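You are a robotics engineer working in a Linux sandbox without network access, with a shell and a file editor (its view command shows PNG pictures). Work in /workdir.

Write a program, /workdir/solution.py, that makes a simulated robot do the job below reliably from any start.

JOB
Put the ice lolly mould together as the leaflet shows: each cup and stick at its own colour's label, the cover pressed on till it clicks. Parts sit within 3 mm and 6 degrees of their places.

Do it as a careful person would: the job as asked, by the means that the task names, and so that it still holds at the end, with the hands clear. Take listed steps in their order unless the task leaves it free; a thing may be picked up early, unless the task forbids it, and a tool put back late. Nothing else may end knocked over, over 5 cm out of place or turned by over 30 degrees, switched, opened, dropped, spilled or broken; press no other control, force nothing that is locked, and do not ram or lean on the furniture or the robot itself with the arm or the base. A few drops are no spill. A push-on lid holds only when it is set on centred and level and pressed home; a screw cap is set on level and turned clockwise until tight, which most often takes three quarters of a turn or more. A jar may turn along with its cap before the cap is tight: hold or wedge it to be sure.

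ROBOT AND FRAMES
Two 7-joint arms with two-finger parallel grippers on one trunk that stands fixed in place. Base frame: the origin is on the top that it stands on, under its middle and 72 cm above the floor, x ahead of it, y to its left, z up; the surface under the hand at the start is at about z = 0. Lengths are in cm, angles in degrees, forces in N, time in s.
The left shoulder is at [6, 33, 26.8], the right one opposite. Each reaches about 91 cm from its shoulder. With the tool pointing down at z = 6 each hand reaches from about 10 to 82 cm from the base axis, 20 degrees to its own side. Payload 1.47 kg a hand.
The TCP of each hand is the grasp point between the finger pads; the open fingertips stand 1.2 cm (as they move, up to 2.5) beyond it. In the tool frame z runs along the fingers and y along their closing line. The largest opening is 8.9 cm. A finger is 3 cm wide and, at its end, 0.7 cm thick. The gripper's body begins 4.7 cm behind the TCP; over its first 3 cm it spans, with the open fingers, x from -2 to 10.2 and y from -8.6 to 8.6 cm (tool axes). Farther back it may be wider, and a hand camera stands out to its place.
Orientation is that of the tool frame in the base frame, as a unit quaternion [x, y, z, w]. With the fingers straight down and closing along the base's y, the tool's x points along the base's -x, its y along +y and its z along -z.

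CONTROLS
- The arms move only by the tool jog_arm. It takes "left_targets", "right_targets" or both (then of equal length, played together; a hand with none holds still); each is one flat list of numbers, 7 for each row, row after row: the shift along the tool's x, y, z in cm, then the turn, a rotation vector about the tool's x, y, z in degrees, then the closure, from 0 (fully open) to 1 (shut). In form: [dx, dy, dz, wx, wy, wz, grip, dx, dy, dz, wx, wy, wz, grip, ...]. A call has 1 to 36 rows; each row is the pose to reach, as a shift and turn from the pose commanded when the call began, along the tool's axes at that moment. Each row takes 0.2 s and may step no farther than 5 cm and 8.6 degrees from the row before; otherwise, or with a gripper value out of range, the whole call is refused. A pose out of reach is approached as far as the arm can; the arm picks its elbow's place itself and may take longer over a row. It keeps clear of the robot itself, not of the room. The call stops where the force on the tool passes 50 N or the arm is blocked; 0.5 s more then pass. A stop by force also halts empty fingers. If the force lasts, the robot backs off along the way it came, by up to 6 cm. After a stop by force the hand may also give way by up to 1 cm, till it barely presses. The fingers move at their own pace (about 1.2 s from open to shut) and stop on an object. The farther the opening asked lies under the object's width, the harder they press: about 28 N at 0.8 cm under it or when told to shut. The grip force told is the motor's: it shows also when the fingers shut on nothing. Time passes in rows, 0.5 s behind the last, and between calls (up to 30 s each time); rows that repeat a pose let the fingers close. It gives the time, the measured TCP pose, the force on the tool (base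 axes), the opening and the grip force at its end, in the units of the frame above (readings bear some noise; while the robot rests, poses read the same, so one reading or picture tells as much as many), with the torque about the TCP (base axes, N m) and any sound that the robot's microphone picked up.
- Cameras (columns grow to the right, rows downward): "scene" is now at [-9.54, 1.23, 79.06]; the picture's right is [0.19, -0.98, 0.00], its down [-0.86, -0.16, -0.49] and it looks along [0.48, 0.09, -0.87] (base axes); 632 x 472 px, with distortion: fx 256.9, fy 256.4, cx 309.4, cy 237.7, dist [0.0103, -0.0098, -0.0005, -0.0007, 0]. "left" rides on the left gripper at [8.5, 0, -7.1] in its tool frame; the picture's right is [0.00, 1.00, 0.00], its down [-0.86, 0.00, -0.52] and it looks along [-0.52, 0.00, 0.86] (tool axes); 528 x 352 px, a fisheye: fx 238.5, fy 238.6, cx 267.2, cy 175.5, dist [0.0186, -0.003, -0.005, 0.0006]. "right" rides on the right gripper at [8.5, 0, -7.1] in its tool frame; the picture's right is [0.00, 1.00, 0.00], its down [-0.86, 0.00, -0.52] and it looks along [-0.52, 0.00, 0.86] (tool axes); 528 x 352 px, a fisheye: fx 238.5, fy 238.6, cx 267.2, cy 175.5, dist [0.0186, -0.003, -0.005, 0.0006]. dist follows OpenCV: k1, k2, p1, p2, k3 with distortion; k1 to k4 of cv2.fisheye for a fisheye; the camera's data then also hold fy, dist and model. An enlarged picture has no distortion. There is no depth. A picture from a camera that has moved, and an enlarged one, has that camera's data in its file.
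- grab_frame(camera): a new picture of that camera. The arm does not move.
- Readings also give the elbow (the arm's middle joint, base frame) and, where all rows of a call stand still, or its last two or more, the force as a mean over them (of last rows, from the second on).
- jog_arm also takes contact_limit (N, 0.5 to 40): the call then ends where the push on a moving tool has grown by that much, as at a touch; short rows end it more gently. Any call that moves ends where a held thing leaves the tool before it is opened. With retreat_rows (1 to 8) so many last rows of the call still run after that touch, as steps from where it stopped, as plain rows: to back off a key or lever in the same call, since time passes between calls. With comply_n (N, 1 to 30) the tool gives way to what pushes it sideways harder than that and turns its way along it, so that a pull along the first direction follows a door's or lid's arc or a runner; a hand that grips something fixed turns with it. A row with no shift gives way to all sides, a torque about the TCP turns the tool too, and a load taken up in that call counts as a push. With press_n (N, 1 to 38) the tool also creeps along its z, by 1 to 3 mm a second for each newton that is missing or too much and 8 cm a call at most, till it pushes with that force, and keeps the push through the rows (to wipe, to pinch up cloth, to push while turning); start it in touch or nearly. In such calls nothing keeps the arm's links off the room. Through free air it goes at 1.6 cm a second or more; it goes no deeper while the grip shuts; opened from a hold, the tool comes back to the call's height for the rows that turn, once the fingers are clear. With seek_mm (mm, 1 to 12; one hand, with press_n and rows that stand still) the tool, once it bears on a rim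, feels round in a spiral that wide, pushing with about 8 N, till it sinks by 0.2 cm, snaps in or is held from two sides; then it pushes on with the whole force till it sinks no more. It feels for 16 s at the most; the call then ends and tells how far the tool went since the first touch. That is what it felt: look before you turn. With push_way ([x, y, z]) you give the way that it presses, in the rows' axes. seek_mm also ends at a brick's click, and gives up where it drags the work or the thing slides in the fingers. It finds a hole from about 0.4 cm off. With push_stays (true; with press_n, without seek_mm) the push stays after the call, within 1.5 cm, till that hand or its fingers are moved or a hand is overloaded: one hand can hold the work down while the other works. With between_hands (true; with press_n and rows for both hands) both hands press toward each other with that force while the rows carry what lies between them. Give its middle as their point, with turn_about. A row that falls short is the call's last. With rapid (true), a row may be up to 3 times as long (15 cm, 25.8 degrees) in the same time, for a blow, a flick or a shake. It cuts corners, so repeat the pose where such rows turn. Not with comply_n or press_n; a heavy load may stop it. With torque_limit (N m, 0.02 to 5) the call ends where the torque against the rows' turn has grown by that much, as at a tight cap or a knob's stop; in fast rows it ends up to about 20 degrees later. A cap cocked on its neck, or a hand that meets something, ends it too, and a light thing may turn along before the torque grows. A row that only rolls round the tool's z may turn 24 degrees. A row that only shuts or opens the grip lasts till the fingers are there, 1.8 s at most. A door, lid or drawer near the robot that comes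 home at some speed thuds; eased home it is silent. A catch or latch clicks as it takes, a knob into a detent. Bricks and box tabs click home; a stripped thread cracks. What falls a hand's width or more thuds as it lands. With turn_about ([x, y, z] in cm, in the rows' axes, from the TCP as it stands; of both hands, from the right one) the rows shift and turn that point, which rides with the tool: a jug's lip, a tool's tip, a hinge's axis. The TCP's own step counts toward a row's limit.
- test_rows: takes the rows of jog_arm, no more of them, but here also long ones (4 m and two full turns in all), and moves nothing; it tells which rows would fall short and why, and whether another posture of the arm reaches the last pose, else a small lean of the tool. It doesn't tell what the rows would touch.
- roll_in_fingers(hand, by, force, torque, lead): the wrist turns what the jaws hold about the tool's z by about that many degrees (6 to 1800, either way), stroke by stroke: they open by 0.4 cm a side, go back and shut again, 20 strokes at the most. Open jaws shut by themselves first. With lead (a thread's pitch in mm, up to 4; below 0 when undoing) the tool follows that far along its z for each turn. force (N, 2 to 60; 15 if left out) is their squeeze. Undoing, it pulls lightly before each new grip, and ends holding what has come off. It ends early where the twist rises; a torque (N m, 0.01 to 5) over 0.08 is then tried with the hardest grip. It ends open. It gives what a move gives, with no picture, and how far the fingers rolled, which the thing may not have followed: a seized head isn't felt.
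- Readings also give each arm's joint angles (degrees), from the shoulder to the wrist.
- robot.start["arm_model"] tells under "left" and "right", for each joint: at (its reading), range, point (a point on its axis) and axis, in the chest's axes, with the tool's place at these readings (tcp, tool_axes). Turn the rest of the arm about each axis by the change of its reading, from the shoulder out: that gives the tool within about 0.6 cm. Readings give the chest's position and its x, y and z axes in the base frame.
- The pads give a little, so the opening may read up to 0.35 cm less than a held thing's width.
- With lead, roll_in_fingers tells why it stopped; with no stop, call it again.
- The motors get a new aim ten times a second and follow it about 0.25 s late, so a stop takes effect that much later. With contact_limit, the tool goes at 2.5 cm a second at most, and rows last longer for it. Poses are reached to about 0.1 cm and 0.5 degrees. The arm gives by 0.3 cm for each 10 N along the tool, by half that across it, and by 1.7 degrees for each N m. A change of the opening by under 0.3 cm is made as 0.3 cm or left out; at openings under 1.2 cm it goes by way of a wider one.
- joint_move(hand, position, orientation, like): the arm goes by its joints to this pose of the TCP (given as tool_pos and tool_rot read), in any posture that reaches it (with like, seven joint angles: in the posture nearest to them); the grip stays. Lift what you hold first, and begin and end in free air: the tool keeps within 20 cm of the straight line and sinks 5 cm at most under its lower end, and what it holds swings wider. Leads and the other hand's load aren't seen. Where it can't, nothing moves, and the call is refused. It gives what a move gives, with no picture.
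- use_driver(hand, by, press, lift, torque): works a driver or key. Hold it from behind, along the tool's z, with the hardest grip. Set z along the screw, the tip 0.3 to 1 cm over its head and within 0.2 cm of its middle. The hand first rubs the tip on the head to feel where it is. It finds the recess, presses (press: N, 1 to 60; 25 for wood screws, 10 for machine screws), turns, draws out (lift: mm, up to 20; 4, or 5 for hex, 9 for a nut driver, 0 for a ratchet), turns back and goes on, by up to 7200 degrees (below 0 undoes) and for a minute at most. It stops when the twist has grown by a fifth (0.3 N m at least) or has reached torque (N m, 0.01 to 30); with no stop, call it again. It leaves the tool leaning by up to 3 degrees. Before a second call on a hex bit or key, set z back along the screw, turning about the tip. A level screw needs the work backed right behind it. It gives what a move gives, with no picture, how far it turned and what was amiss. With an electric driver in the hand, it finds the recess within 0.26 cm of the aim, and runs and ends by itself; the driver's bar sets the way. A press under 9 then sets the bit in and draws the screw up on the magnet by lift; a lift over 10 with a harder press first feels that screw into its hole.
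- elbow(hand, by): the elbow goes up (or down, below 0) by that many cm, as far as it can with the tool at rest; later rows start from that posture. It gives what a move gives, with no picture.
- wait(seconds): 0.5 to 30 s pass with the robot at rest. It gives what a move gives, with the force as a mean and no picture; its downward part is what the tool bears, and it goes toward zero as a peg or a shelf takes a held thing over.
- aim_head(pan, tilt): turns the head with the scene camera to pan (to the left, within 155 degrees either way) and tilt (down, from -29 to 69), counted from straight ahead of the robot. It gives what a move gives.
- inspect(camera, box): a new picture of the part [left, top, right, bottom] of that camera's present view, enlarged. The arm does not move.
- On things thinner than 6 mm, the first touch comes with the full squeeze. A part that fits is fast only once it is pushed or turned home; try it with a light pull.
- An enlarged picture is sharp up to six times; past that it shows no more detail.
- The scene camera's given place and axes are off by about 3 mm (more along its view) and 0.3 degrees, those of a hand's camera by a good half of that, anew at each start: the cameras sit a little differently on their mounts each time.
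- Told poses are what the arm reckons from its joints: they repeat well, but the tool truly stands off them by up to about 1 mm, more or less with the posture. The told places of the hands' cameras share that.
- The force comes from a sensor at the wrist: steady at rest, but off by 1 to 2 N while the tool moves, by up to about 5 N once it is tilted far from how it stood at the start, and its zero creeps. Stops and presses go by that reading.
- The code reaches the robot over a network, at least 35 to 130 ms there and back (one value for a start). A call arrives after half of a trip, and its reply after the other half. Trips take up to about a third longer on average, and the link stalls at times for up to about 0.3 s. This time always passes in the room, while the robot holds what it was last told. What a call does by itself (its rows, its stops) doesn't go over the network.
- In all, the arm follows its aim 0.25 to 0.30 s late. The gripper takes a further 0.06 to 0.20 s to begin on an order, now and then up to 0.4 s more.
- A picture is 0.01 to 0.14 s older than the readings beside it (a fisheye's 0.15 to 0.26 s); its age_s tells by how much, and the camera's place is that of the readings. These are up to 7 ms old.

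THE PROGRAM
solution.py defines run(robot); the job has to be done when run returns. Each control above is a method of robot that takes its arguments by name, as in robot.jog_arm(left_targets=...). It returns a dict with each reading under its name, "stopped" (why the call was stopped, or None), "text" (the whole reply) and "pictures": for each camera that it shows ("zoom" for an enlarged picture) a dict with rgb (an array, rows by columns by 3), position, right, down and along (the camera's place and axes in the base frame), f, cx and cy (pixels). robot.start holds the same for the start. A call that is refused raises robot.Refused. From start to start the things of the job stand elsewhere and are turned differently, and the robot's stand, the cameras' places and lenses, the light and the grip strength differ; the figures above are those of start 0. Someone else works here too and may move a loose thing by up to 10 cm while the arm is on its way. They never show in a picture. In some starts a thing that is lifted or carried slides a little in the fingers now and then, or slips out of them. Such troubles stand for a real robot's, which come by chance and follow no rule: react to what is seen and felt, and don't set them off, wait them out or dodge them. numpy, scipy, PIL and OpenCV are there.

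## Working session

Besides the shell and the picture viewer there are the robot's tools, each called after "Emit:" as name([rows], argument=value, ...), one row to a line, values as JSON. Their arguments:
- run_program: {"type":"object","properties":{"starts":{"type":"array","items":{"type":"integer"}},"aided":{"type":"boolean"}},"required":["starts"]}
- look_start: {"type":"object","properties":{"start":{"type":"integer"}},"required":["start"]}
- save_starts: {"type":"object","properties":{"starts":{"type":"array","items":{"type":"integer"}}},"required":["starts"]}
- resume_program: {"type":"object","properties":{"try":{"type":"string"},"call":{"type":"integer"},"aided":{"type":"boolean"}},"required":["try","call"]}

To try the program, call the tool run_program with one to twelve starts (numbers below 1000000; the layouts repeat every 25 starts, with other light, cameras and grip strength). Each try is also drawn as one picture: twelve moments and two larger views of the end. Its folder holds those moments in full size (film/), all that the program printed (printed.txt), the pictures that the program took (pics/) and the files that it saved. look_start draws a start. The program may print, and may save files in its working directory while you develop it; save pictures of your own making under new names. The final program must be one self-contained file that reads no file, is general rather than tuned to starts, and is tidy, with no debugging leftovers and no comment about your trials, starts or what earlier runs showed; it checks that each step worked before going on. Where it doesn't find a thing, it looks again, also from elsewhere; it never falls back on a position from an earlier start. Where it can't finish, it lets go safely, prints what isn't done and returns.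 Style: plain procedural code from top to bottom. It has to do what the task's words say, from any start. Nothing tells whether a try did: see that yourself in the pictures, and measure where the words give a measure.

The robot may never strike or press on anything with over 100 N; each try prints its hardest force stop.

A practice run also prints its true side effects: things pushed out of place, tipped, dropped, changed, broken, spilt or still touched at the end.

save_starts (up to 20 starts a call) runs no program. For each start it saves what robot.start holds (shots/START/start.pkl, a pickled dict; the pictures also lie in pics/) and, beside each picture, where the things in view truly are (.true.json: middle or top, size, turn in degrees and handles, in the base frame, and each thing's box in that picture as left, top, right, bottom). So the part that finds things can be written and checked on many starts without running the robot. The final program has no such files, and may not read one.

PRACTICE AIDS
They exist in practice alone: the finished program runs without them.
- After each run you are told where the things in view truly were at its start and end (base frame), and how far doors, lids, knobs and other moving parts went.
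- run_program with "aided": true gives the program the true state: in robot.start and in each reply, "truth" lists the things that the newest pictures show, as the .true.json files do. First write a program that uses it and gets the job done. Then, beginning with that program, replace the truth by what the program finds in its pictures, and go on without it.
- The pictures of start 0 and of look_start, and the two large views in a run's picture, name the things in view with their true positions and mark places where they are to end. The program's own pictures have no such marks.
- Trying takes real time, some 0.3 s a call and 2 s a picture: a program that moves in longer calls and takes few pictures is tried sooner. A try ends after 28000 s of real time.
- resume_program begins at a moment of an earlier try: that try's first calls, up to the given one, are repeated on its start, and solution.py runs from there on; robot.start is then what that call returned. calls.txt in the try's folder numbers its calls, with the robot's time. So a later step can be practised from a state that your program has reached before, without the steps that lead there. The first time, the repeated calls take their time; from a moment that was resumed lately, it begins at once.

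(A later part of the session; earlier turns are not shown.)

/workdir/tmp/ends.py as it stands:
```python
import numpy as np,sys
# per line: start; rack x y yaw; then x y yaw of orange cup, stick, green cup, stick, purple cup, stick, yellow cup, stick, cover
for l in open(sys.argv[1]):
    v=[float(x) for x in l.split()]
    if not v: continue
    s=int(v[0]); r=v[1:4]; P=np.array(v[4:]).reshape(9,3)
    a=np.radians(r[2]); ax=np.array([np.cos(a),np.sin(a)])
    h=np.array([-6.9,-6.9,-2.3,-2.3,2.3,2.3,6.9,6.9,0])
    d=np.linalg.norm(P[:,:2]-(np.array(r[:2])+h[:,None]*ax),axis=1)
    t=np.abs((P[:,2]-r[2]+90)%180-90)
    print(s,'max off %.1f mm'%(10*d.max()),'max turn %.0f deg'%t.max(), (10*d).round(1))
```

```bash
cd /workdir && cat > tmp/e046.txt <<'EOF'
1061 42.2 14.5 123 45.9 8.6 122 46.0 8.7 -57 43.5 12.5 -57 43.4 12.5 -58 40.9 16.5 123 41.0 16.4 123 38.5 20.4 -58 38.4 20.4 -57 42.2 14.5 -57
1062 39.6 3.3 91 39.6 -3.7 91 39.7 -3.6 -89 39.6 1.0 -89 39.7 1.0 -90 39.6 5.5 91 39.6 5.6 -90 39.5 10.2 -90 39.6 10.1 -89 39.6 3.3 -89
1063 40.4 -3.6 -99 41.5 3.3 81 41.5 3.3 -99 40.7 -1.3 -99 40.8 -1.3 -99 40.0 -5.8 81 40.1 -5.9 81 39.2 -10.4 -99 39.2 -10.4 -99 40.4 -3.6 -99
1064 42.1 -16.6 -89 41.9 -9.7 -88 41.9 -9.6 -88 42.0 -14.3 92 42.0 -14.2 -89 42.2 -18.9 -89 42.2 -18.8 -89 42.2 -23.4 91 42.2 -23.4 -89 42.1 -16.6 -89
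1065 41.6 15.6 -91 41.7 22.4 89 41.7 22.5 -92 41.6 17.8 89 41.6 18.0 -91 41.5 13.3 -92 41.5 13.4 -92 41.4 8.7 -91 41.4 8.7 -91 41.6 15.6 -91
1066 43.1 9.2 105 44.9 2.6 -75 44.9 2.5 -76 43.7 6.9 105 43.7 7.0 -76 42.5 11.4 -75 42.5 11.4 -76 41.4 15.8 105 41.4 15.9 -75 43.1 9.2 -75
1067 35.7 8.3 -90 35.6 15.2 90 35.6 15.2 -90 35.6 10.6 90 35.7 10.6 -89 35.7 6.0 90 35.8 6.0 90 35.7 1.4 91 35.8 1.4 -90 35.7 8.3 90
1068 41.2 14.5 90 41.2 7.6 90 41.3 7.6 -90 41.2 12.2 -90 41.2 12.2 -90 41.2 16.8 -90 41.3 16.8 -90 41.2 21.4 -90 41.3 21.5 -90 41.2 14.5 -90
1069 39.4 -5.0 87 39.0 -12.0 -93 39.1 -11.9 -93 39.3 -7.4 87 39.3 -7.4 -93 39.6 -2.8 87 39.6 -2.8 87 39.8 1.8 -93 39.8 1.8 -93 39.4 -5.0 87
1070 39.6 -3.3 -88 39.4 3.6 92 39.3 3.6 -89 39.6 -1.0 92 39.5 -1.1 -88 39.7 -5.6 -89 39.6 -5.7 92 39.8 -10.2 92 39.8 -10.3 -88 39.6 -3.3 -88
1071 41.0 14.8 -93 41.3 21.6 88 41.2 21.6 -92 41.1 17.0 -93 41.0 17.1 -92 40.9 12.4 87 40.8 12.5 88 40.6 7.8 87 40.6 7.9 -93 41.0 14.8 87
1072 42.3 -6.3 -90 42.3 0.5 90 42.2 0.5 -90 42.3 -4.1 -90 42.2 -4.1 -90 42.3 -8.7 90 42.3 -8.7 -90 42.3 -13.3 91 42.3 -13.3 -90 42.3 -6.3 -90
EOF
python tmp/ends.py tmp/e046.txt; ls runs/046_start1070; for s in 1063 1064 1066 1070 1072; do echo == $s; cat runs/046_start$s/printed.txt; done; grep -il click runs/046_start10*/calls.txt | wc -l; head -5 runs/046_start1072/calls.txt
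```

```text
1061 max off 1.3 mm max turn 1 deg [1.3 0.4 0.9 0.9 0.9 0.6 1.3 1.2 0. ]
1062 max off 1.6 mm max turn 1 deg [1.6 0.2 0.4 0.6 1.1 0.4 0.2 1.6 0. ]
1063 max off 1.2 mm max turn 0 deg [0.9 0.9 0.7 0.5 0.8 0.7 1.2 1.2 0. ]
1064 max off 1.3 mm max turn 1 deg [0.8 1.3 0.6 1.2 0.6 1.2 1.  1.  0. ]
1065 max off 1.2 mm max turn 1 deg [1.  0.2 1.1 1.1 0.6 1.2 0.8 0.8 0. ]
1066 max off 1.1 mm max turn 1 deg [0.7 0.4 0.8 0.2 0.2 0.2 1.1 0.9 0. ]
1067 max off 1.0 mm max turn 1 deg [1. 1. 1. 0. 0. 1. 0. 1. 0.]
1068 max off 1.4 mm max turn 0 deg [0.  1.  0.  0.  0.  1.  0.  1.4 0. ]
1069 max off 1.3 mm max turn 0 deg [1.2 0.6 1.1 1.1 1.3 1.3 1.  1.  0. ]
1070 max off 1.3 mm max turn 1 deg [0.4 0.6 0.8 1.  0.2 1.3 0.4 1.1 0. ]
1071 max off 1.8 mm max turn 1 deg [1.1 1.8 1.  1.2 1.1 0.8 1.2 0.4 0. ]
1072 max off 1.4 mm max turn 1 deg [1.  1.4 1.  1.4 1.  1.  1.  1.  0. ]
calls.txt
film
film.png
pics
printed.txt
solution.py
== 1063
Trying again: the yellow cup has to be gripped anew to reach its place.
Trying again: the yellow cup has slipped out of the fingers.
== 1064
Trying again: the yellow cup has slipped out of the fingers.
Trying again: the cover has slipped out of the fingers.
Trying again: the fingers met something on their way to the cover.
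== 1066
Trying again: the yellow cup has slipped out of the fingers.
Trying again: the orange cup has slipped out of the fingers.
== 1070
Trying again: the yellow cup has slipped out of the fingers.
Trying again: the orange cup has slipped out of the fingers.
Trying again: the orange cup has slipped out of the fingers.
== 1072
Trying again: the cover stopped 2.1 cm short of its place.
0
1 2.5 s joint_move
2 4.9 s joint_move
3 6.3 s joint_move
4 8.6 s joint_move
5 8.6 s grab_frame
```

View /workdir/runs/046_start1070/film.png

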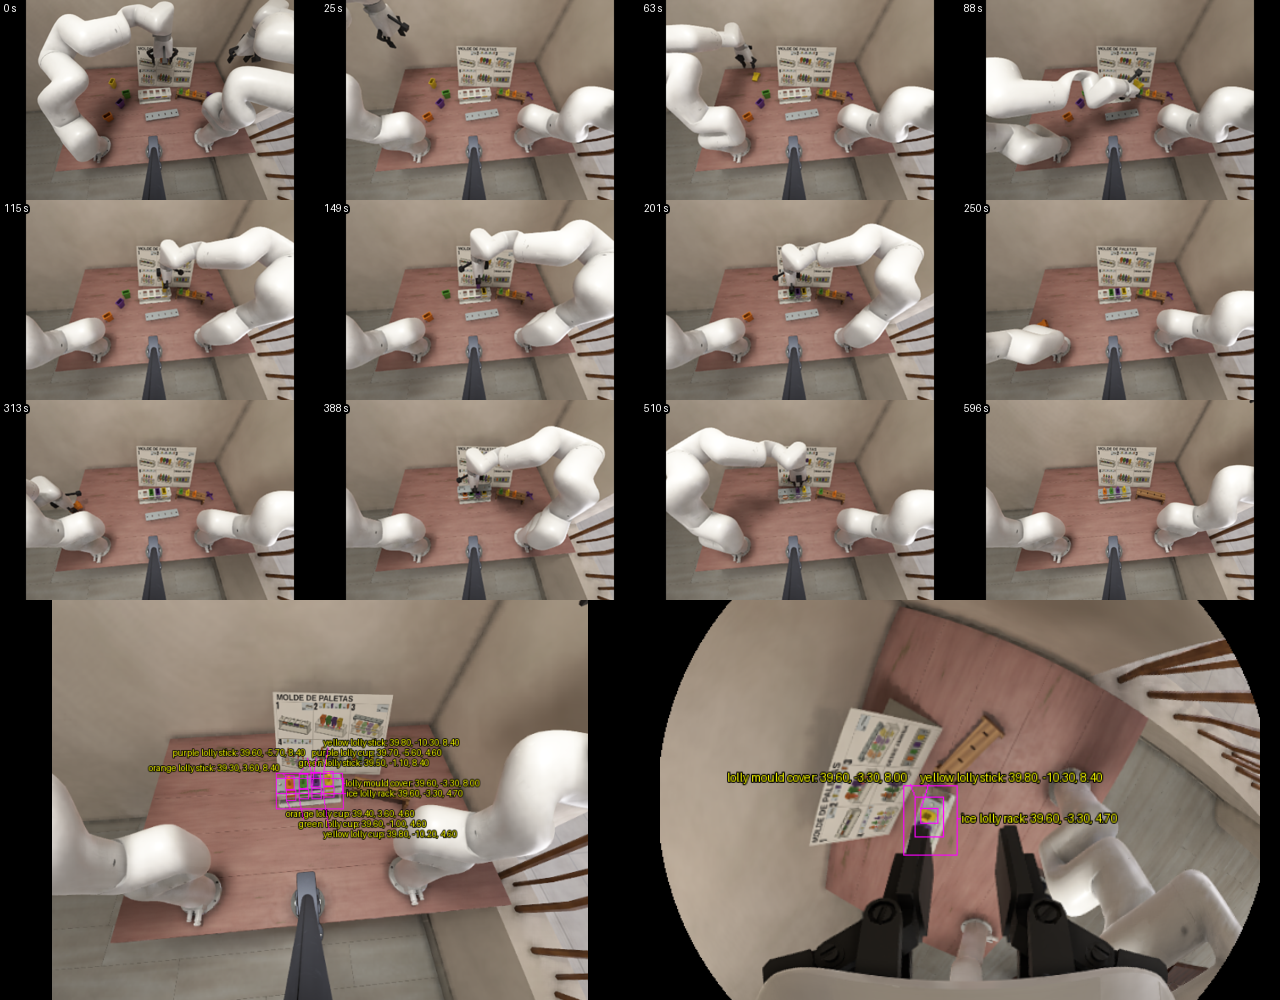

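View /workdir/runs/046_start1064/film.png

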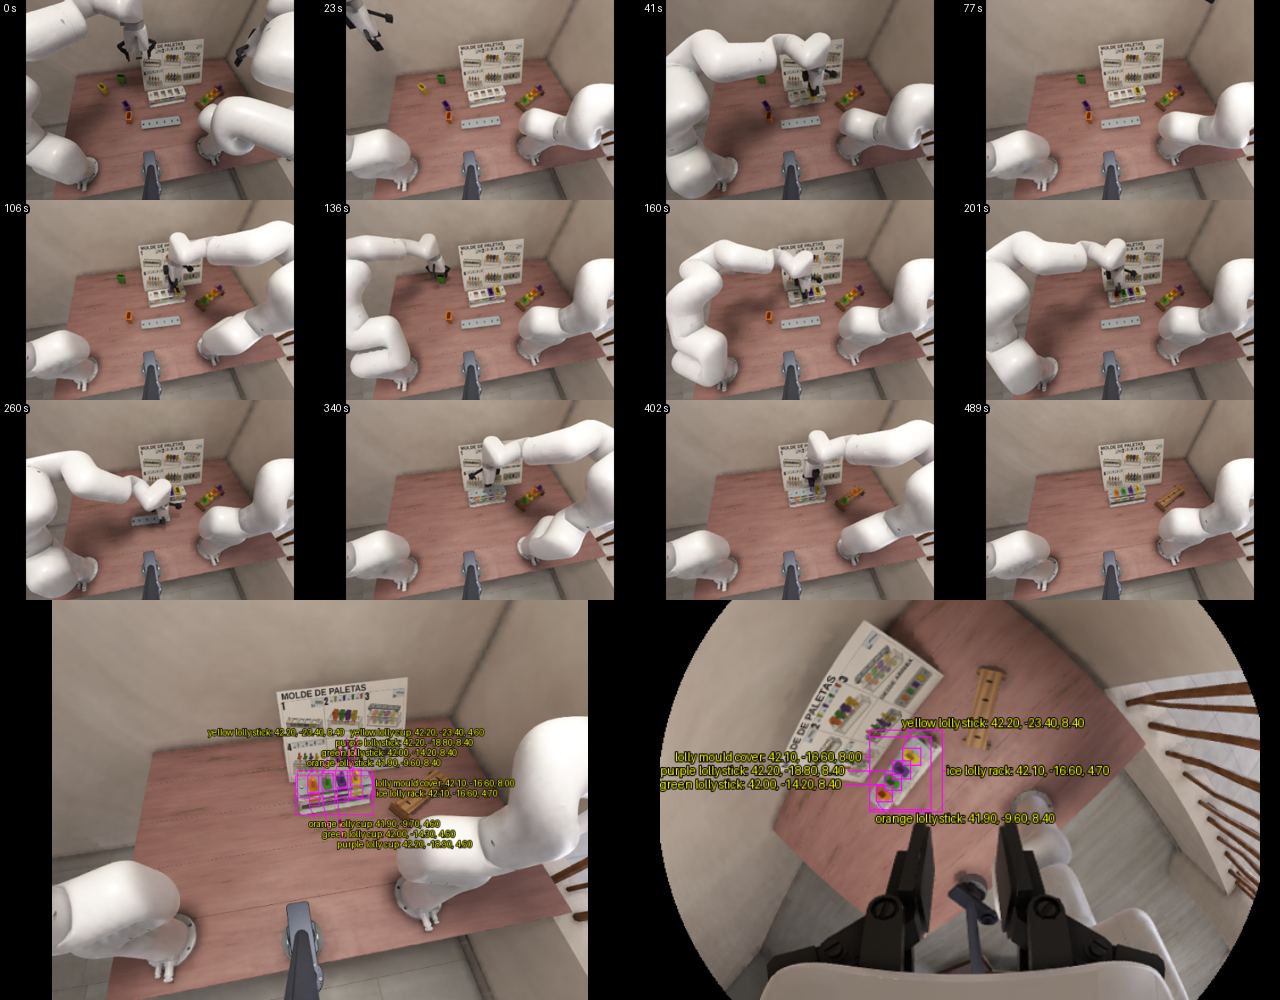

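```bash
cd /workdir; sed -n 115,215p runs/046_start1070/calls.txt | tr '\n' ';'; ls runs/046_start1070/pics | wc -l
```

```text
115 211.6 s inspect;116 212.7 s jog_arm;117 215.3 s jog_arm;118 216.9 s jog_arm;119 219.1 s jog_arm;120 220.9 s joint_move;121 222.8 s joint_move;122 224.5 s joint_move;123 224.6 s inspect;124 224.7 s inspect;125 224.7 s inspect;126 237.7 s joint_move;127 239.5 s joint_move;128 241.3 s joint_move;129 241.3 s grab_frame;130 243.5 s joint_move;131 243.6 s grab_frame;132 245.3 s joint_move;133 245.4 s grab_frame;134 247.3 s joint_move;135 248.8 s joint_move;136 250.3 s joint_move;137 252.1 s joint_move;138 253.7 s joint_move;139 255.4 s joint_move;140 255.4 s grab_frame;141 259.3 s joint_move;142 260.6 s joint_move;143 261.6 s jog_arm;144 261.7 s grab_frame;145 263.1 s jog_arm;146 266.1 s jog_arm;147 266.2 s inspect;148 267.3 s jog_arm;149 269.7 s jog_arm;150 271.3 s jog_arm;151 274.0 s jog_arm;152 275.7 s jog_arm;153 277.6 s joint_move;154 279.2 s joint_move;155 280.9 s joint_move;156 280.9 s inspect;157 281.0 s inspect;158 281.1 s inspect;159 295.6 s joint_move;160 297.2 s joint_move;161 298.9 s joint_move;162 300.5 s jog_arm;163 300.6 s grab_frame;164 301.9 s jog_arm;165 304.9 s jog_arm;166 305.0 s inspect;167 306.1 s jog_arm;168 308.7 s jog_arm;169 310.3 s jog_arm;170 313.0 s jog_arm;171 314.8 s jog_arm;172 318.1 s joint_move;173 319.5 s joint_move;174 321.1 s jog_arm;175 323.7 s joint_move;176 325.4 s joint_move;177 325.4 s inspect;178 327.5 s jog_arm;179 329.9 s jog_arm;180 331.5 s jog_arm;181 332.9 s jog_arm;182 334.4 s jog_arm;183 336.4 s joint_move;184 338.9 s joint_move;185 342.2 s joint_move;186 342.3 s inspect;187 342.5 s grab_frame;188 345.3 s jog_arm;189 348.1 s jog_arm;190 348.2 s inspect;191 349.6 s jog_arm;192 356.3 s jog_arm;193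 357.7 s jog_arm;194 359.1 s jog_arm;195 359.2 s inspect;196 363.6 s joint_move;197 364.6 s jog_arm;198 364.6 s grab_frame;199 368.3 s jog_arm;200 371.3 s jog_arm;201 371.4 s inspect;202 372.6 s jog_arm;203 375.2 s jog_arm;204 376.8 s jog_arm;205 379.1 s jog_arm;206 380.6 s joint_move;207 380.6 s inspect;208 380.9 s grab_frame;209 383.2 s inspect;210 386.1 s jog_arm;211 388.3 s jog_arm;212 391.5 s jog_arm;213 393.7 s jog_arm;214 394.9 s jog_arm;215 397.0 s jog_arm;166
```

```bash
cd /workdir && wc -l src/*.py && cat src/p6_task.py
```

```text
  190 src/p1_shapes.py
  199 src/p2_vision.py
  201 src/p3_finding.py
  391 src/p4_arms.py
  305 src/p5_looking.py
  488 src/p6_task.py
 1774 total

# ---------------------------------------------------------------- handling the parts

# How each kind of part may be held by its top: a cost, the width that the fingers close on, and the point between them.
TOP_GRIPS = {'cup': ((0, 5.5, shift(z=7.5)), (8, 3.3, shift(z=7.5) @ turn(z=90))),
             'cover': ((0, 5.6, shift(z=1.8)), (3, 5.6, shift(x=-3, z=1.8)), (3, 5.6, shift(x=3, z=1.8))),
             'stick': ((0, 1.0, shift(z=7.2) @ turn(z=90)), (8, 2.2, shift(z=7.2)))}
# How it may be held when it lies: a cost, its axes along which the fingers may close, and the block between them.
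SIDE_GRIPS = {'cup': ((0, (0, 1), block(1.22, 2.22, 0.2, 4.6)), (8, (0, 1), block(1.65, 2.75, CUP_RIM, CUP_TOP)),
                      (20, (2,), block(1.0, 2.0, 0, CUP_TOP))),
              'cover': [(0, (1, 2), block(2, 2.8, COVER_FOOT, COVER_TOP, x=x)) for x in (-7, 7)]
              + [(0, (1,), block(1.1, 2.4, 0, COVER_FOOT, x=x)) for x in PINS],
              'stick': ((0, (0, 1), block(0.15, 0.65, 0.3, 4.7)), (8, (0, 1), block(0.5, 1.1, 6.0, STICK_TOP)),
                        (16, (2,), block(1.4, 2.2, BLADE, GUARD_TOP)), (20, (1,), block(0.7, 2.4, BLADE, GUARD_TOP)))}
# The height of a part's foot while it is carried, and just before it goes into its place.
CARRY, HOVER = 14.5, {'cup': 9.0, 'cover': 10.6, 'stick': 10.0}
# How far beside the rack a held part leaves the view of it free.
BESIDE = {'cup': 9.0, 'cover': 14.0, 'stick': 9.0}
# How much wider than a part the fingers open: as a rule, and where room is short.
PLAY, TIGHT_PLAY = 2.0, 1.2
NEAR = 4.5   # from this far before its grip a hand takes a last look at a part
PULL = 7.0   # how far a part is pulled from where it cannot be gripped
TOUCH = 3.0  # the force, in N, that counts as a touch
WITHIN_REACH = np.array([33.0, 0.0, 0.0])  # the middle of the patch that both hands reach well
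PATIENCE = 15


def top_grips(across, point):
    """Grips from above round a point, upright or leaning and either way round; with their costs."""
    grips = []
    for cost, lean, aside in ((0, 0, 0), (4, -20, 0), (7, 15, 0), (12, 45, 1)):
        depth = (1 - (1.3 - aside) * abs(np.sin(np.radians(lean)))) / np.cos(np.radians(lean))
        grips += [(cost, point @ turn(z=flip) @ DOWN @ turn(y=lean) @ shift(aside, 0, depth - tip_reach(across)))
                  for flip in (0, 180)]
    return grips


def usual_grips(name):
    _, across, point = TOP_GRIPS[kind_of(name)][0]
    return across, [grip for _, grip in top_grips(across, point)[:2]]


def side_grips(name, opening, axis, centre, half):
    """At each lean, the best grip on a block of a lying part for which the fingers have room; with their costs."""
    pose, across, grips = things[name] @ centre, 2 * half[axis], []
    level = shift(*pose[:3, 3]) @ turn(z=heading(pose[:3, axis]) + 90) @ turn(x=slope(pose[:3, axis]) - 90) @ DOWN
    points = carry(pose, list(itertools.product(*np.linspace(-half, half, 7).T)))
    nearby = [part for part in things if part == 'leaflet' or apart(things[part], pose)[0] < 30]
    balls = np.vstack([hand_spheres(across + 0.5)] + [hand_spheres(opening) - [0, 0, back, 0] for back in (0, 0.6, 2, 4)])
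    aside, depth = np.mgrid[-2.4:2.5:0.6, 1.3:-2.1:-0.25].reshape(2, -1)
    shifts = np.column_stack([aside, 0 * aside, depth - tip_reach(across)])
    for lean, flip in itertools.product((0, -20, 15, -35, 30, -50, 45, 60), (0, 180)):
        frame = level @ turn(z=flip) @ turn(y=lean)
        x, _, z = carry(inverse(frame), points).T
        covered = ((np.abs(x - aside[:, None]) < 1.1) & (z < depth[:, None] - 0.65)).any(1)
        centres = carry(frame, shifts[:, None] + balls[:, :3])
        room = (np.minimum(centres[..., 2] - 0.2, gaps_to(centres, nearby)) - balls[:, 3]).min(1)
        costs = np.where(covered & (room > 0.08), abs(lean) / 4 + 2 * np.abs(aside) + 2 * (1.3 - depth), np.inf)
        if np.isfinite(costs.min()):
            grips.append((costs.min(), inverse(things[name]) @ frame @ shift(*shifts[costs.argmin()])))
    return grips


def grips_for(name):
    """Yields the ways to pick a part up as it now rests, as (cost, width, opening, grips with their own costs)."""
    pose, kind = things[name], kind_of(name)
    for surcharge, play in ((0, PLAY), (20, TIGHT_PLAY)):
        for cost, across, point in TOP_GRIPS[kind] if is_upright(pose) else ():
            yield cost + surcharge, across, across + play, top_grips(across, point)
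        for cost, axes, (centre, half) in () if is_upright(pose) else SIDE_GRIPS[kind]:
            for axis in axes:
                opening = min(2 * half[axis] + play, OPEN)
                grips = abs(pose[2, axis]) < 0.8 and side_grips(name, opening, axis, centre, half)
                if grips:
                    yield cost + surcharge + 10 * abs(pose[2, axis]), 2 * half[axis], opening, grips


def leaves_top_free(name, grip, across):
    """Whether the other hand could take a part by its top while it is held in this grip."""
    top_width, tops = usual_grips(name)
    giver, taker = hand_spheres(across + PLAY), hand_spheres(top_width + PLAY)
    return any((cdist(carry(grip, giver[:, :3]), carry(top, taker[:, :3])) - giver[:, 3:] - taker[:, 3]).min() > 0.6
               for top in tops)


def is_upright(pose):
    return slope(pose[:3, 2]) < 35


def picking_way(name, grip):
    """The tool's poses on its way to a grip: down from above, and for a lying part along the fingers at the end."""
    goal = things[name] @ grip
    near = things[name] @ shift(z=NEAR) @ grip if is_upright(things[name]) else goal @ shift(z=-NEAR)
    return line(shift(z=CARRY - 1 - NEAR) @ near, near, 3) + [goal]


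def placing_ways(name, grip):
    """Ways that show the rack from beside it and then lead a part, held in this grip, into its place."""
    ways = []
    for flip, side in itertools.product((0, 180), (-1, 1)):
        seat = things['rack'] @ places[name] @ turn(z=flip)
        above = shift(z=CARRY - seat[2, 3]) @ seat @ grip
        beside = things['rack'] @ shift(z=CARRY) @ turn(z=flip) @ grip @ shift(y=side * BESIDE[kind_of(name)])
        ways.append(line(shift(z=above[2, 3] - beside[2, 3]) @ beside, above, 3)[:-1] + line(above, seat @ grip, 3))
    return ways


def picking_plan(hand, name, cost, across, opening, options):
    """The least cost of these grips for a hand; then the hand, the width, the opening, the grips and their costs."""
    grips, extra = [grip for _, grip in options], cost + np.array([own for own, _ in options], float)
    for miss in misses:
        extra += [25 * np.less(apart(miss, things[name] @ grip), (1.5, 12)).all() for grip in grips]
    if is_upright(things[name]):
        placing = [best_way(hand, placing_ways(name, grip), across + PLAY, (name, inverse(grip)), name, [])[0]
                   for grip in grips[::2]]
        extra += np.minimum(np.repeat(placing, 2), 60 if kind_of(name) == 'stick' else 20)
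    else:
        extra += [0 if leaves_top_free(name, grip, across) else 20 for grip in grips]
    costs = rate_ways(hand, [picking_way(name, grip) for grip in grips], opening, None, name, [])[0] + extra
    return costs.min(), hand, across, opening, grips, extra


def picking_plans(name):
    """The plans to pick a part up, the best first; kinds of grip that cannot beat it are left out."""
    plans = []
    for option in grips_for(name):
        if plans and plans[0][0] < option[0] + 4:
            break
        plans = sorted(plans + [picking_plan(hand, name, *option) for hand in HANDS], key=lambda plan: plan[0])
    return plans


def feel_way(hand, goal, name):
    """Moves the fingers slowly toward a part, and gives up if they touch something too soon."""
    if apart(rig[hand]['aim'], goal)[0] > 0.1:
        slide(hand, goal, 0.5, contact_limit=TOUCH)
    if apart(tool(hand), goal)[0] > 0.5:
        slide(hand, tool(hand) @ shift(z=-4))
        raise Setback(f'the fingers met something on their way to the {name}')


def close_on(hand, name, grip, across):
    """Shuts the fingers on a part, and makes sure that they hold it."""
    opening = width(hand)
    set_opening(hand, across - 1.0)
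    if not is_holding(hand, across) or width(hand) > across + 0.4:
        found = width(hand)
        set_opening(hand, opening)
        slide(hand, tool(hand) @ shift(z=-3))
        raise Setback(f'the fingers closed to {found} cm on the {name}')
    rig[hand]['holding'] = width(hand)
    loads[hand] = name, inverse(grip)


def let_go(hand):
    name, held = loads.pop(hand)
    things[name] = tool(hand) @ held
    set_opening(hand, width(hand) + PLAY)


def way_out(name):
    """The level step that takes a part farthest from its neighbours."""
    points = filling(name, things[name])
    steps = np.array([carry(turn(z=yaw), [PULL, 0, 0]) for yaw in range(0, 360, 30)])
    gaps = gaps_to(points + np.linspace(0.2 * steps, steps, 5)[:, :, None], things.keys() - {name}).min(2)
    merits = np.minimum(gaps, 5).sum(0) - np.linalg.norm(points.mean(0) + steps - WITHIN_REACH, axis=1) / 3
    return steps[np.argmax(merits + rig['random'].uniform(0, rig['setbacks'] / 2, len(steps)))]


def draw_out(hand, name):
    """Draws a gripped part sideways till there is nothing above it that it could hook."""
    sweep, step = filling(name, things[name]) + np.arange(2, 8)[:, None, None] * UP, way_out(name)
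    share = next((share for share in (0, 0.3, 0.6) if gaps_to(sweep + share * step, things.keys() - {name}).min() > 0.3), 1)
    if share:
        slide(hand, shift(*share * step + 0.3 * UP) @ tool(hand), 0.5, contact_limit=TOUCH)


def pull_clear(name):
    """Pulls a part over the table and away from its neighbours, with the shut fingertips on its top."""
    points, middle = filling(name, things[name]), carry(things[name], middle_of(SHAPES[kind_of(name)]))
    if points[:, 2].min() > 1.5 or kind_of(name) == 'stick' and is_upright(things[name]):
        return
    step = way_out(name)
    touches = [shift(*middle[:2], points[:, 2].max()) @ turn(z=heading(step) + yaw) @ DOWN @ turn(y=lean)
               @ shift(z=-tip_reach(0)) for lean in (0, -20, 20) for yaw in range(0, 360, 45)]
    ways = [line(shift(z=CARRY - 3) @ touch, touch, 3) + [shift(*step) @ touch] for touch in touches]
    hand = min(HANDS, key=lambda hand: best_way(hand, ways, 0, None, name, [])[0])
    best = start_way(hand, ways, 0, name)
    if best is None:
        return
    before = things[name]
    stayed = sight(take_picture(hand), name)
    lost.add(name)
    if stayed:
        touch = shift(*(things[name] - before)[:2, 3]) @ touches[best]
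        set_opening(hand, 0)
        reply = slide(hand, shift(z=0.5 - points[:, 2].max()) @ touch, 0.5, contact_limit=TOUCH)
        if reply['stopped'] and tool(hand)[2, 3] < touch[2, 3] + 0.8:
            slide(hand, shift(*step) @ tool(hand), 0.4, press_n=2 * TOUCH, push_way=(-tool(hand)[2, :3]).tolist())
        rise(hand)


def pick_up(name):
    for _, hand, across, opening, grips, extra in picking_plans(name) if len(misses) < 4 else ():
        best = start_way(hand, [picking_way(name, grip) for grip in grips], opening, name, extra)
        if best is not None:
            break
    else:
        del misses[:-1]
        if rig['setbacks']:
            pull_clear(name)
        lost.add(name)
        raise Setback(f'there was no room to grip the {name}')
    set_opening(hand, opening)
    picture = take_picture(hand)
    stayed = sight(picture, name)
    look_round(picture, name)
    *_, near, goal = picking_way(name, grips[best])
    if not stayed or not is_free(hand, goal, name):
        raise Setback(f'the {name} or a thing near it has been moved')
    misses.append(goal)
    lost.add(name)
    slide(hand, shift(z=max(LOOSE_TOP + 3 - near[2, 3], 0)) @ near)
    feel_way(hand, near, name)
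    measure(close_up(hand, name, things[name]), name)
    *_, near, goal = picking_way(name, grips[best])
    slide(hand, near)
    feel_way(hand, goal, name)
    close_on(hand, name, grips[best], across)
    misses.clear()
    lost.discard(name)
    askew.discard(name)
    if not is_upright(things[name]):
        draw_out(hand, name)
    if slope(things.pop(name)[:3, 2]) > 5:
        slide(hand, shift(*(near - goal)[:3, 3]) @ tool(hand), 0.5, contact_limit=2 * TOUCH)
    rise(hand, CARRY)


def check_grip(hand, camera):
    """Measures how a part sits in the fingers, between whose flats it may have slid and turned."""
    name, held = loads[hand]
    picture, pads = close_up(camera, name, tool(hand) @ held), tool(hand) @ shift(z=1.5)
    hands = [(hand_shape(width(side)), tool(side)) for side in {hand, camera}]

    def fit_from(pose, *stages):
        for slack, reach in stages:
            pose, share = fit(picture, [(SHAPES[kind_of(name)], shift(), colour_of(name))], pose, pads,
                              [0.1 * slack, 0.3, 0.1 * slack, 0.5, slack, 1.5], hands, reach)
        return share, pose

    share, pose = fit_from(tool(hand) @ held, (0.5, 0.5), (2.5, 0.25))
    if share < 0.85:
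        starts = [shift(z=-slid) @ pads @ turn(y=tilt) @ inverse(pads) @ pose
                  for slid in (0, 0.7, 1.5) for tilt in (0, -6, 6, -15, 15)]
        share, pose = max([(share + 0.06, pose)] + [fit_from(start, (6, 0.6), (2.5, 0.25)) for start in starts],
                          key=lambda result: result[0])
    if share < SURE:
        return False
    loads[hand] = name, inverse(tool(hand)) @ pose
    if apart(loads[hand][1], held)[1] > 9:
        raise Setback(f'the {name} has turned in the fingers')
    return True


def hand_over(giver):
    """Turns a part upright in the air, holding it out toward the other hand, which takes it by its top."""
    taker, (name, held), random = other(giver), loads[giver], rig['random']
    across, grips = usual_grips(name)
    if not leaves_top_free(name, inverse(held), width(giver)):
        set_down(giver)
        raise Setback(f'the {name} has to be gripped anew to pass it on')

    def approaches(spot):
        return [line(spot @ grip @ shift(z=-7), spot @ grip, 3) for grip in grips]

    tilt = max(slope((DOWN @ held)[:3, 2]) / 2, 45)
    spots = [shift(*random.uniform([24, -15, 22], [42, 15, 30])) @ turn(z=random.uniform(0, 360))
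             @ turn(y=random.uniform(-tilt, tilt)) for _ in range(240)]
    spots = sorted(spots, key=lambda spot: (spot @ inverse(held))[1, 2] * rig[giver]['point'][0, 1])[:80]
    offers = [line(spot @ inverse(held), spot @ inverse(held) @ shift(z=-6), 2) for spot in spots]
    giving, postures = rate_ways(giver, offers, width(giver), loads[giver], None, [], 10)
    taking = rate_ways(taker, sum(map(approaches, spots), []), across + PLAY, None, None, [], 10)[0]
    costs = {k: giving[k] + best_way(taker, approaches(spots[k]), across + PLAY, mate=postures[k, :1])[0]
             for k in np.argsort(giving + taking.reshape(-1, 2).min(1))[:12]}
    best = min(costs, key=costs.get)
    if not np.isfinite(costs[best]):
        set_down(giver)
        raise Setback(f'the {name} has to be gripped anew to pass it on')
    park(taker, postures[best])
    travel(giver, postures[best, 0])
    set_opening(taker, across + PLAY)
    best = start_way(taker, approaches(tool(giver) @ held), across + PLAY)
    if best is None:
        raise Setback(f'the {taker} hand cannot get at the {name}')
    if not check_grip(giver, taker):
        raise Setback(f'the {taker} hand does not see the {name}')
    goal = tool(giver) @ loads[giver][1] @ grips[best]
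    slide(taker, goal @ shift(z=-4))
    feel_way(taker, goal, name)
    close_on(taker, name, grips[best], across)
    del loads[giver]
    set_opening(giver, width(giver) + PLAY)
    slide(giver, tool(giver) @ shift(z=-6))


def put_in(hand):
    """Takes the held part to its place and lowers it till it bears on something."""
    name, held = loads[hand]
    kind, ways = kind_of(name), placing_ways(name, inverse(held))
    best = start_way(hand, ways, width(hand) + PLAY)
    if best is None:
        set_down(hand)
        raise Setback(f'the {name} has to be gripped anew to reach its place')
    seat = ways[best][-1] @ held
    seen = check_grip(hand, hand)
    if not sight(take_picture(hand), 'rack'):
        raise Setback('the rack has been moved')

    def tool_at(height):
        goal = nearest_way_round(things['rack'] @ places[name], seat)
        return shift(z=height - goal[2, 3]) @ goal @ inverse(loads[hand][1])

    if kind == 'cover':
        measure(close_up(hand, 'rack', things['rack']), 'rack')
    slide(hand, tool_at(CARRY))
    slide(hand, tool_at(HOVER[kind]), 0.5, contact_limit=TOUCH)
    if kind != 'cover':
        measure(take_picture(hand, carry(seat, [0, 0, 7]), 9), 'rack')
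        slide(hand, tool_at(HOVER[kind]))
    slide(hand, tool_at(seat[2, 3] - 0.2), 0.3, contact_limit=2 * TOUCH if kind == 'cover' else TOUCH)
    lacking = (tool(hand) @ loads[hand][1])[2, 3] - seat[2, 3]
    if lacking > (0.7 if kind == 'cover' else 1.2):
        if not seen or rig['setbacks'] % 3 == 2:
            set_down(hand)
        raise Setback(f'the {name} stopped {lacking:.1f} cm short of its place')
    let_go(hand)
    rise(hand, CARRY)
    return hand


def set_down(hand):
    """Sets the held part on a free patch of the table, where both hands reach it."""
    name, held = loads[hand]
    rise(hand, CARRY)
    bulk = np.vstack([hand_spheres(width(hand))[:, :3], filling(name, held)])
    stance = tool(hand) if slope(tool(hand)[:3, 2]) > 115 else DOWN
    stance = shift(*-(stance @ held)[:2, 3], -carry(stance, bulk)[:, 2].min()) @ stance
    lengths = {'leaflet': 24, 'rack': 12, 'cover': 12, 'wood stand': 10}
    taken = [carry(pose, np.linspace([-1, 0, 0], [1, 0, 0], 9) * lengths.get(part, 0)) for part, pose in things.items()]
    taken = np.vstack(taken + [(0, 0, 0), (12, 0, 0), (12, 33, 0), (12, -33, 0)])
    spots = carry(rig['table'], [(x, y, 0) for x in range(-62, -15, 4) for y in range(14, 107, 4)])
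    merits = np.minimum(cdist(spots, taken).min(1), 18) - np.linalg.norm(spots - WITHIN_REACH, axis=1) / 6
    goals = [shift(*spot) @ turn(z=yaw) @ stance for spot in spots[np.argsort(-merits)[:3]] for yaw in (0, 90, 180, 270)]
    start_way(hand, [line(shift(z=CARRY) @ goal, shift(z=1) @ goal, 3) for goal in goals], width(hand) + PLAY)
    slide(hand, shift(z=-1 - carry(tool(hand), bulk)[:, 2].min()) @ tool(hand), 0.5, contact_limit=TOUCH)
    let_go(hand)
    lost.add(name)
    rise(hand)


def look_at_place(name):
    """Brings a hand over a part's place and finds the rack from there; gives that hand."""
    above = things['rack'] @ places[name] @ shift(z=CARRY - 4)
    hand = go_and_look([above @ grip for grip in usual_grips(name)[1]], HANDS)
    if not hand:
        raise Setback(f'no hand gets over the place of the {name}')
    if not sight(take_picture(hand), 'rack'):
        lost.add(name)
        raise Setback('the rack has been moved')
    return hand


def press_cover(hand):
    """Presses on the middle of the cover with the shut fingers, harder and harder, till it clicks."""
    set_opening(hand, 0)
    height = RACK_TOP + COVER_TOP + tip_reach(0)
    top = nearest_way_round(things['rack'] @ shift(z=height) @ DOWN, tool(hand))
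    slide(hand, shift(z=3) @ top)
    slide(hand, shift(z=-0.3) @ top, 0.3, contact_limit=TOUCH)
    if abs(tool(hand)[2, 3] - height - 0.15) < 0.3 + 0.05 * rig['setbacks']:  # else it is not on its pins
        for _ in range(10):
            if has_clicked() or slide(hand, shift(z=-0.25) @ rig[hand]['aim'])['stopped']:
                break
    rise(hand, CARRY)
    if not has_clicked():
        lost.update(('rack', 'cover'))
        raise Setback('the cover has not clicked')


def has_clicked():
    return any('snap' in sound or 'click' in sound for sound in sounds)


def check_place(hand, name):
    """Measures whether a cup or stick sits in its place."""
    picture = take_picture(hand, carry(things['rack'] @ places[name], [0, 0, 5]), 13)
    rack, share = refit(picture, 'rack', things['rack'], 0.5)
    if share < SURE:
        lost.update(('rack', name))
        raise Setback('the rack has been moved')
    note('rack', rack)
    seat = rack @ places[name]
    pose, share = fit(picture, pieces_of(name, seat), seat, seat @ shift(z=6), [0.3, 0.3, 0.3, 3, 3, 5],
                      screens(name, seat))
    distance, angle = apart(pose @ shift(z=4.5), seat @ shift(z=4.5))
    if share < 0.45 or distance > 0.55 or angle > 6:
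        things[name] = pose
        lost.update([name] * (share < 0.45))
        raise Setback(f'the {name} does not sit in its place')


def is_about_in_place(name):
    seat = things['rack'] @ places[name]
    distance, angle = apart(nearest_way_round(things[name], seat) @ shift(z=4.5), seat @ shift(z=4.5))
    return distance < 0.9 and angle < 10


def mount(name):
    """One attempt to bring a part to its place, from whatever state an earlier attempt has left."""
    for needed in ['rack'] + [name] * (not loads):
        if needed in lost or needed not in things:
            survey(needed)
    if np.greater(apart(things['rack'], rig['labelled']), (12, 35)).any():  # its two ends look alike
        find_places()
    if not loads and is_about_in_place(name):
        hand = look_at_place(name)
    else:
        if not loads:
            pick_up(name)
        for hand, (_, held) in list(loads.items()):
            if slope((DOWN @ held)[:3, 2]) > 50:
                hand_over(hand)
        hand = put_in(*loads)
    if name != 'cover':
        check_place(hand, name)
    elif not has_clicked():
        press_cover(hand)
    mounted.append(name)
    note('rack', things['rack'])


def persist(step, *arguments):
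    """Tries a step again after a setback, with the hands lifted clear."""
    for rig['setbacks'] in itertools.count():
        try:
            return step(*arguments)
        except Setback as setback:
            if rig['setbacks'] >= PATIENCE:
                raise
            print(f'Trying again: {setback}.')
        for hand in HANDS:
            with contextlib.suppress(Setback):
                rise(hand, CARRY)


def get_bearings():
    """With the arms out of the way, finds the leaflet, the loose things and the labels."""
    park_empty_hands()
    recognise('leaflet', [take_picture('scene')])
    if 'leaflet' not in things:
        raise Setback('the leaflet is nowhere to be seen')
    survey('rack')
    find_places()


def run(robot):
    now.update(robot.start)
    gains = {camera: white_balance(picture) for camera, picture in now['pictures'].items()}
    lenses = {camera: balanced(picture, gains[camera]) for camera, picture in now['pictures'].items()}
    rig.update(robot=robot, random=np.random.default_rng(0), gains=gains, lenses=lenses)
    for hand in HANDS:
        rig[hand] = model_arm(hand)
        rig[hand].update(aim=tool(hand), closure=0.0, offset=calibrate(hand))
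    overview = dict(rig['lenses']['scene'])
    rig['table'] = find_table(overview)
    recognise('leaflet', [overview])
    try:
        persist(get_bearings)
        for name in PARTS:
            persist(mount, name)
    except Setback as setback:
        print(f'Giving up: {setback}. Not in place:', ', '.join(name for name in PARTS if name not in mounted))
    with contextlib.suppress(Setback):
        for hand in list(loads):
            set_down(hand)
    with contextlib.suppress(Setback):
        park_empty_hands()
```

```bash
cd /workdir && ls runs/046_start1070/pics | grep png | tr '\n' ' '; ls runs/046_start1070/film; grep -n "slipped" src/*.py; sed -n 1,40p tmp/m.py
```

```text
000_left.png 000_right.png 000_scene.png 006_scene.png 007_zoom.png 008_zoom.png 009_zoom.png 010_zoom.png 017_left.png 020_zoom.png 030_zoom.png 031_zoom.png 032_zoom.png 039_left.png 043_zoom.png 058_zoom.png 072_zoom.png 073_right.png 077_zoom.png 083_zoom.png 088_right.png 090_zoom.png 097_zoom.png 098_right.png 102_zoom.png 108_zoom.png 113_right.png 115_zoom.png 122_zoom.png 123_right.png 127_zoom.png 133_zoom.png 138_right.png 141_zoom.png 150_zoom.png 151_zoom.png 152_zoom.png 157_right.png 159_right.png 161_right.png 169_left.png 173_left.png 177_zoom.png 187_zoom.png 188_zoom.png 189_zoom.png 195_left.png 198_zoom.png 210_zoom.png 220_zoom.png 221_right.png 225_zoom.png 230_zoom.png 233_right.png 237_zoom.png 243_zoom.png 244_right.png 245_zoom.png 262_right.png 264_zoom.png 270_zoom.png 271_right.png 274_zoom.png 280_zoom.png 284_right.png 287_zoom.png 300_zoom.png 312_zoom.png 313_left.png 316_zoom.png 322_zoom.png 326_left.png 328_zoom.png 334_zoom.png 335_left.png 339_zoom.png 344_zoom.png 352_right.png 354_zoom.png 361_zoom.png 362_right.png 365_zoom.png 370_zoom.png 00_0s.png
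01_25s.png
02_63s.png
03_88s.png
04_115s.png
05_149s.png
06_201s.png
07_250s.png
08_313s.png
09_388s.png
10_510s.png
11_596s.png
src/p4_arms.py:292:            raise Setback(f'the {name} has slipped out of the fingers')
import sys,cv2,numpy as np
out=sys.argv[1]; n=int(sys.argv[2]); fs=sys.argv[3:]
ims=[cv2.imread(f) for f in fs]
h=max(i.shape[0] for i in ims); w=max(i.shape[1] for i in ims)
o=[]
for f,i in zip(fs,ims):
    c=np.zeros((h,w,3),np.uint8); c[:i.shape[0],:i.shape[1]]=i
    cv2.putText(c,f.split('/')[-1][:-4],(3,14),0,0.5,(255,255,0),1); o.append(c)
while len(o)%n: o.append(o[0]*0)
cv2.imwrite(out,np.vstack([np.hstack(o[i:i+n]) for i in range(0,len(o),n)]))
```

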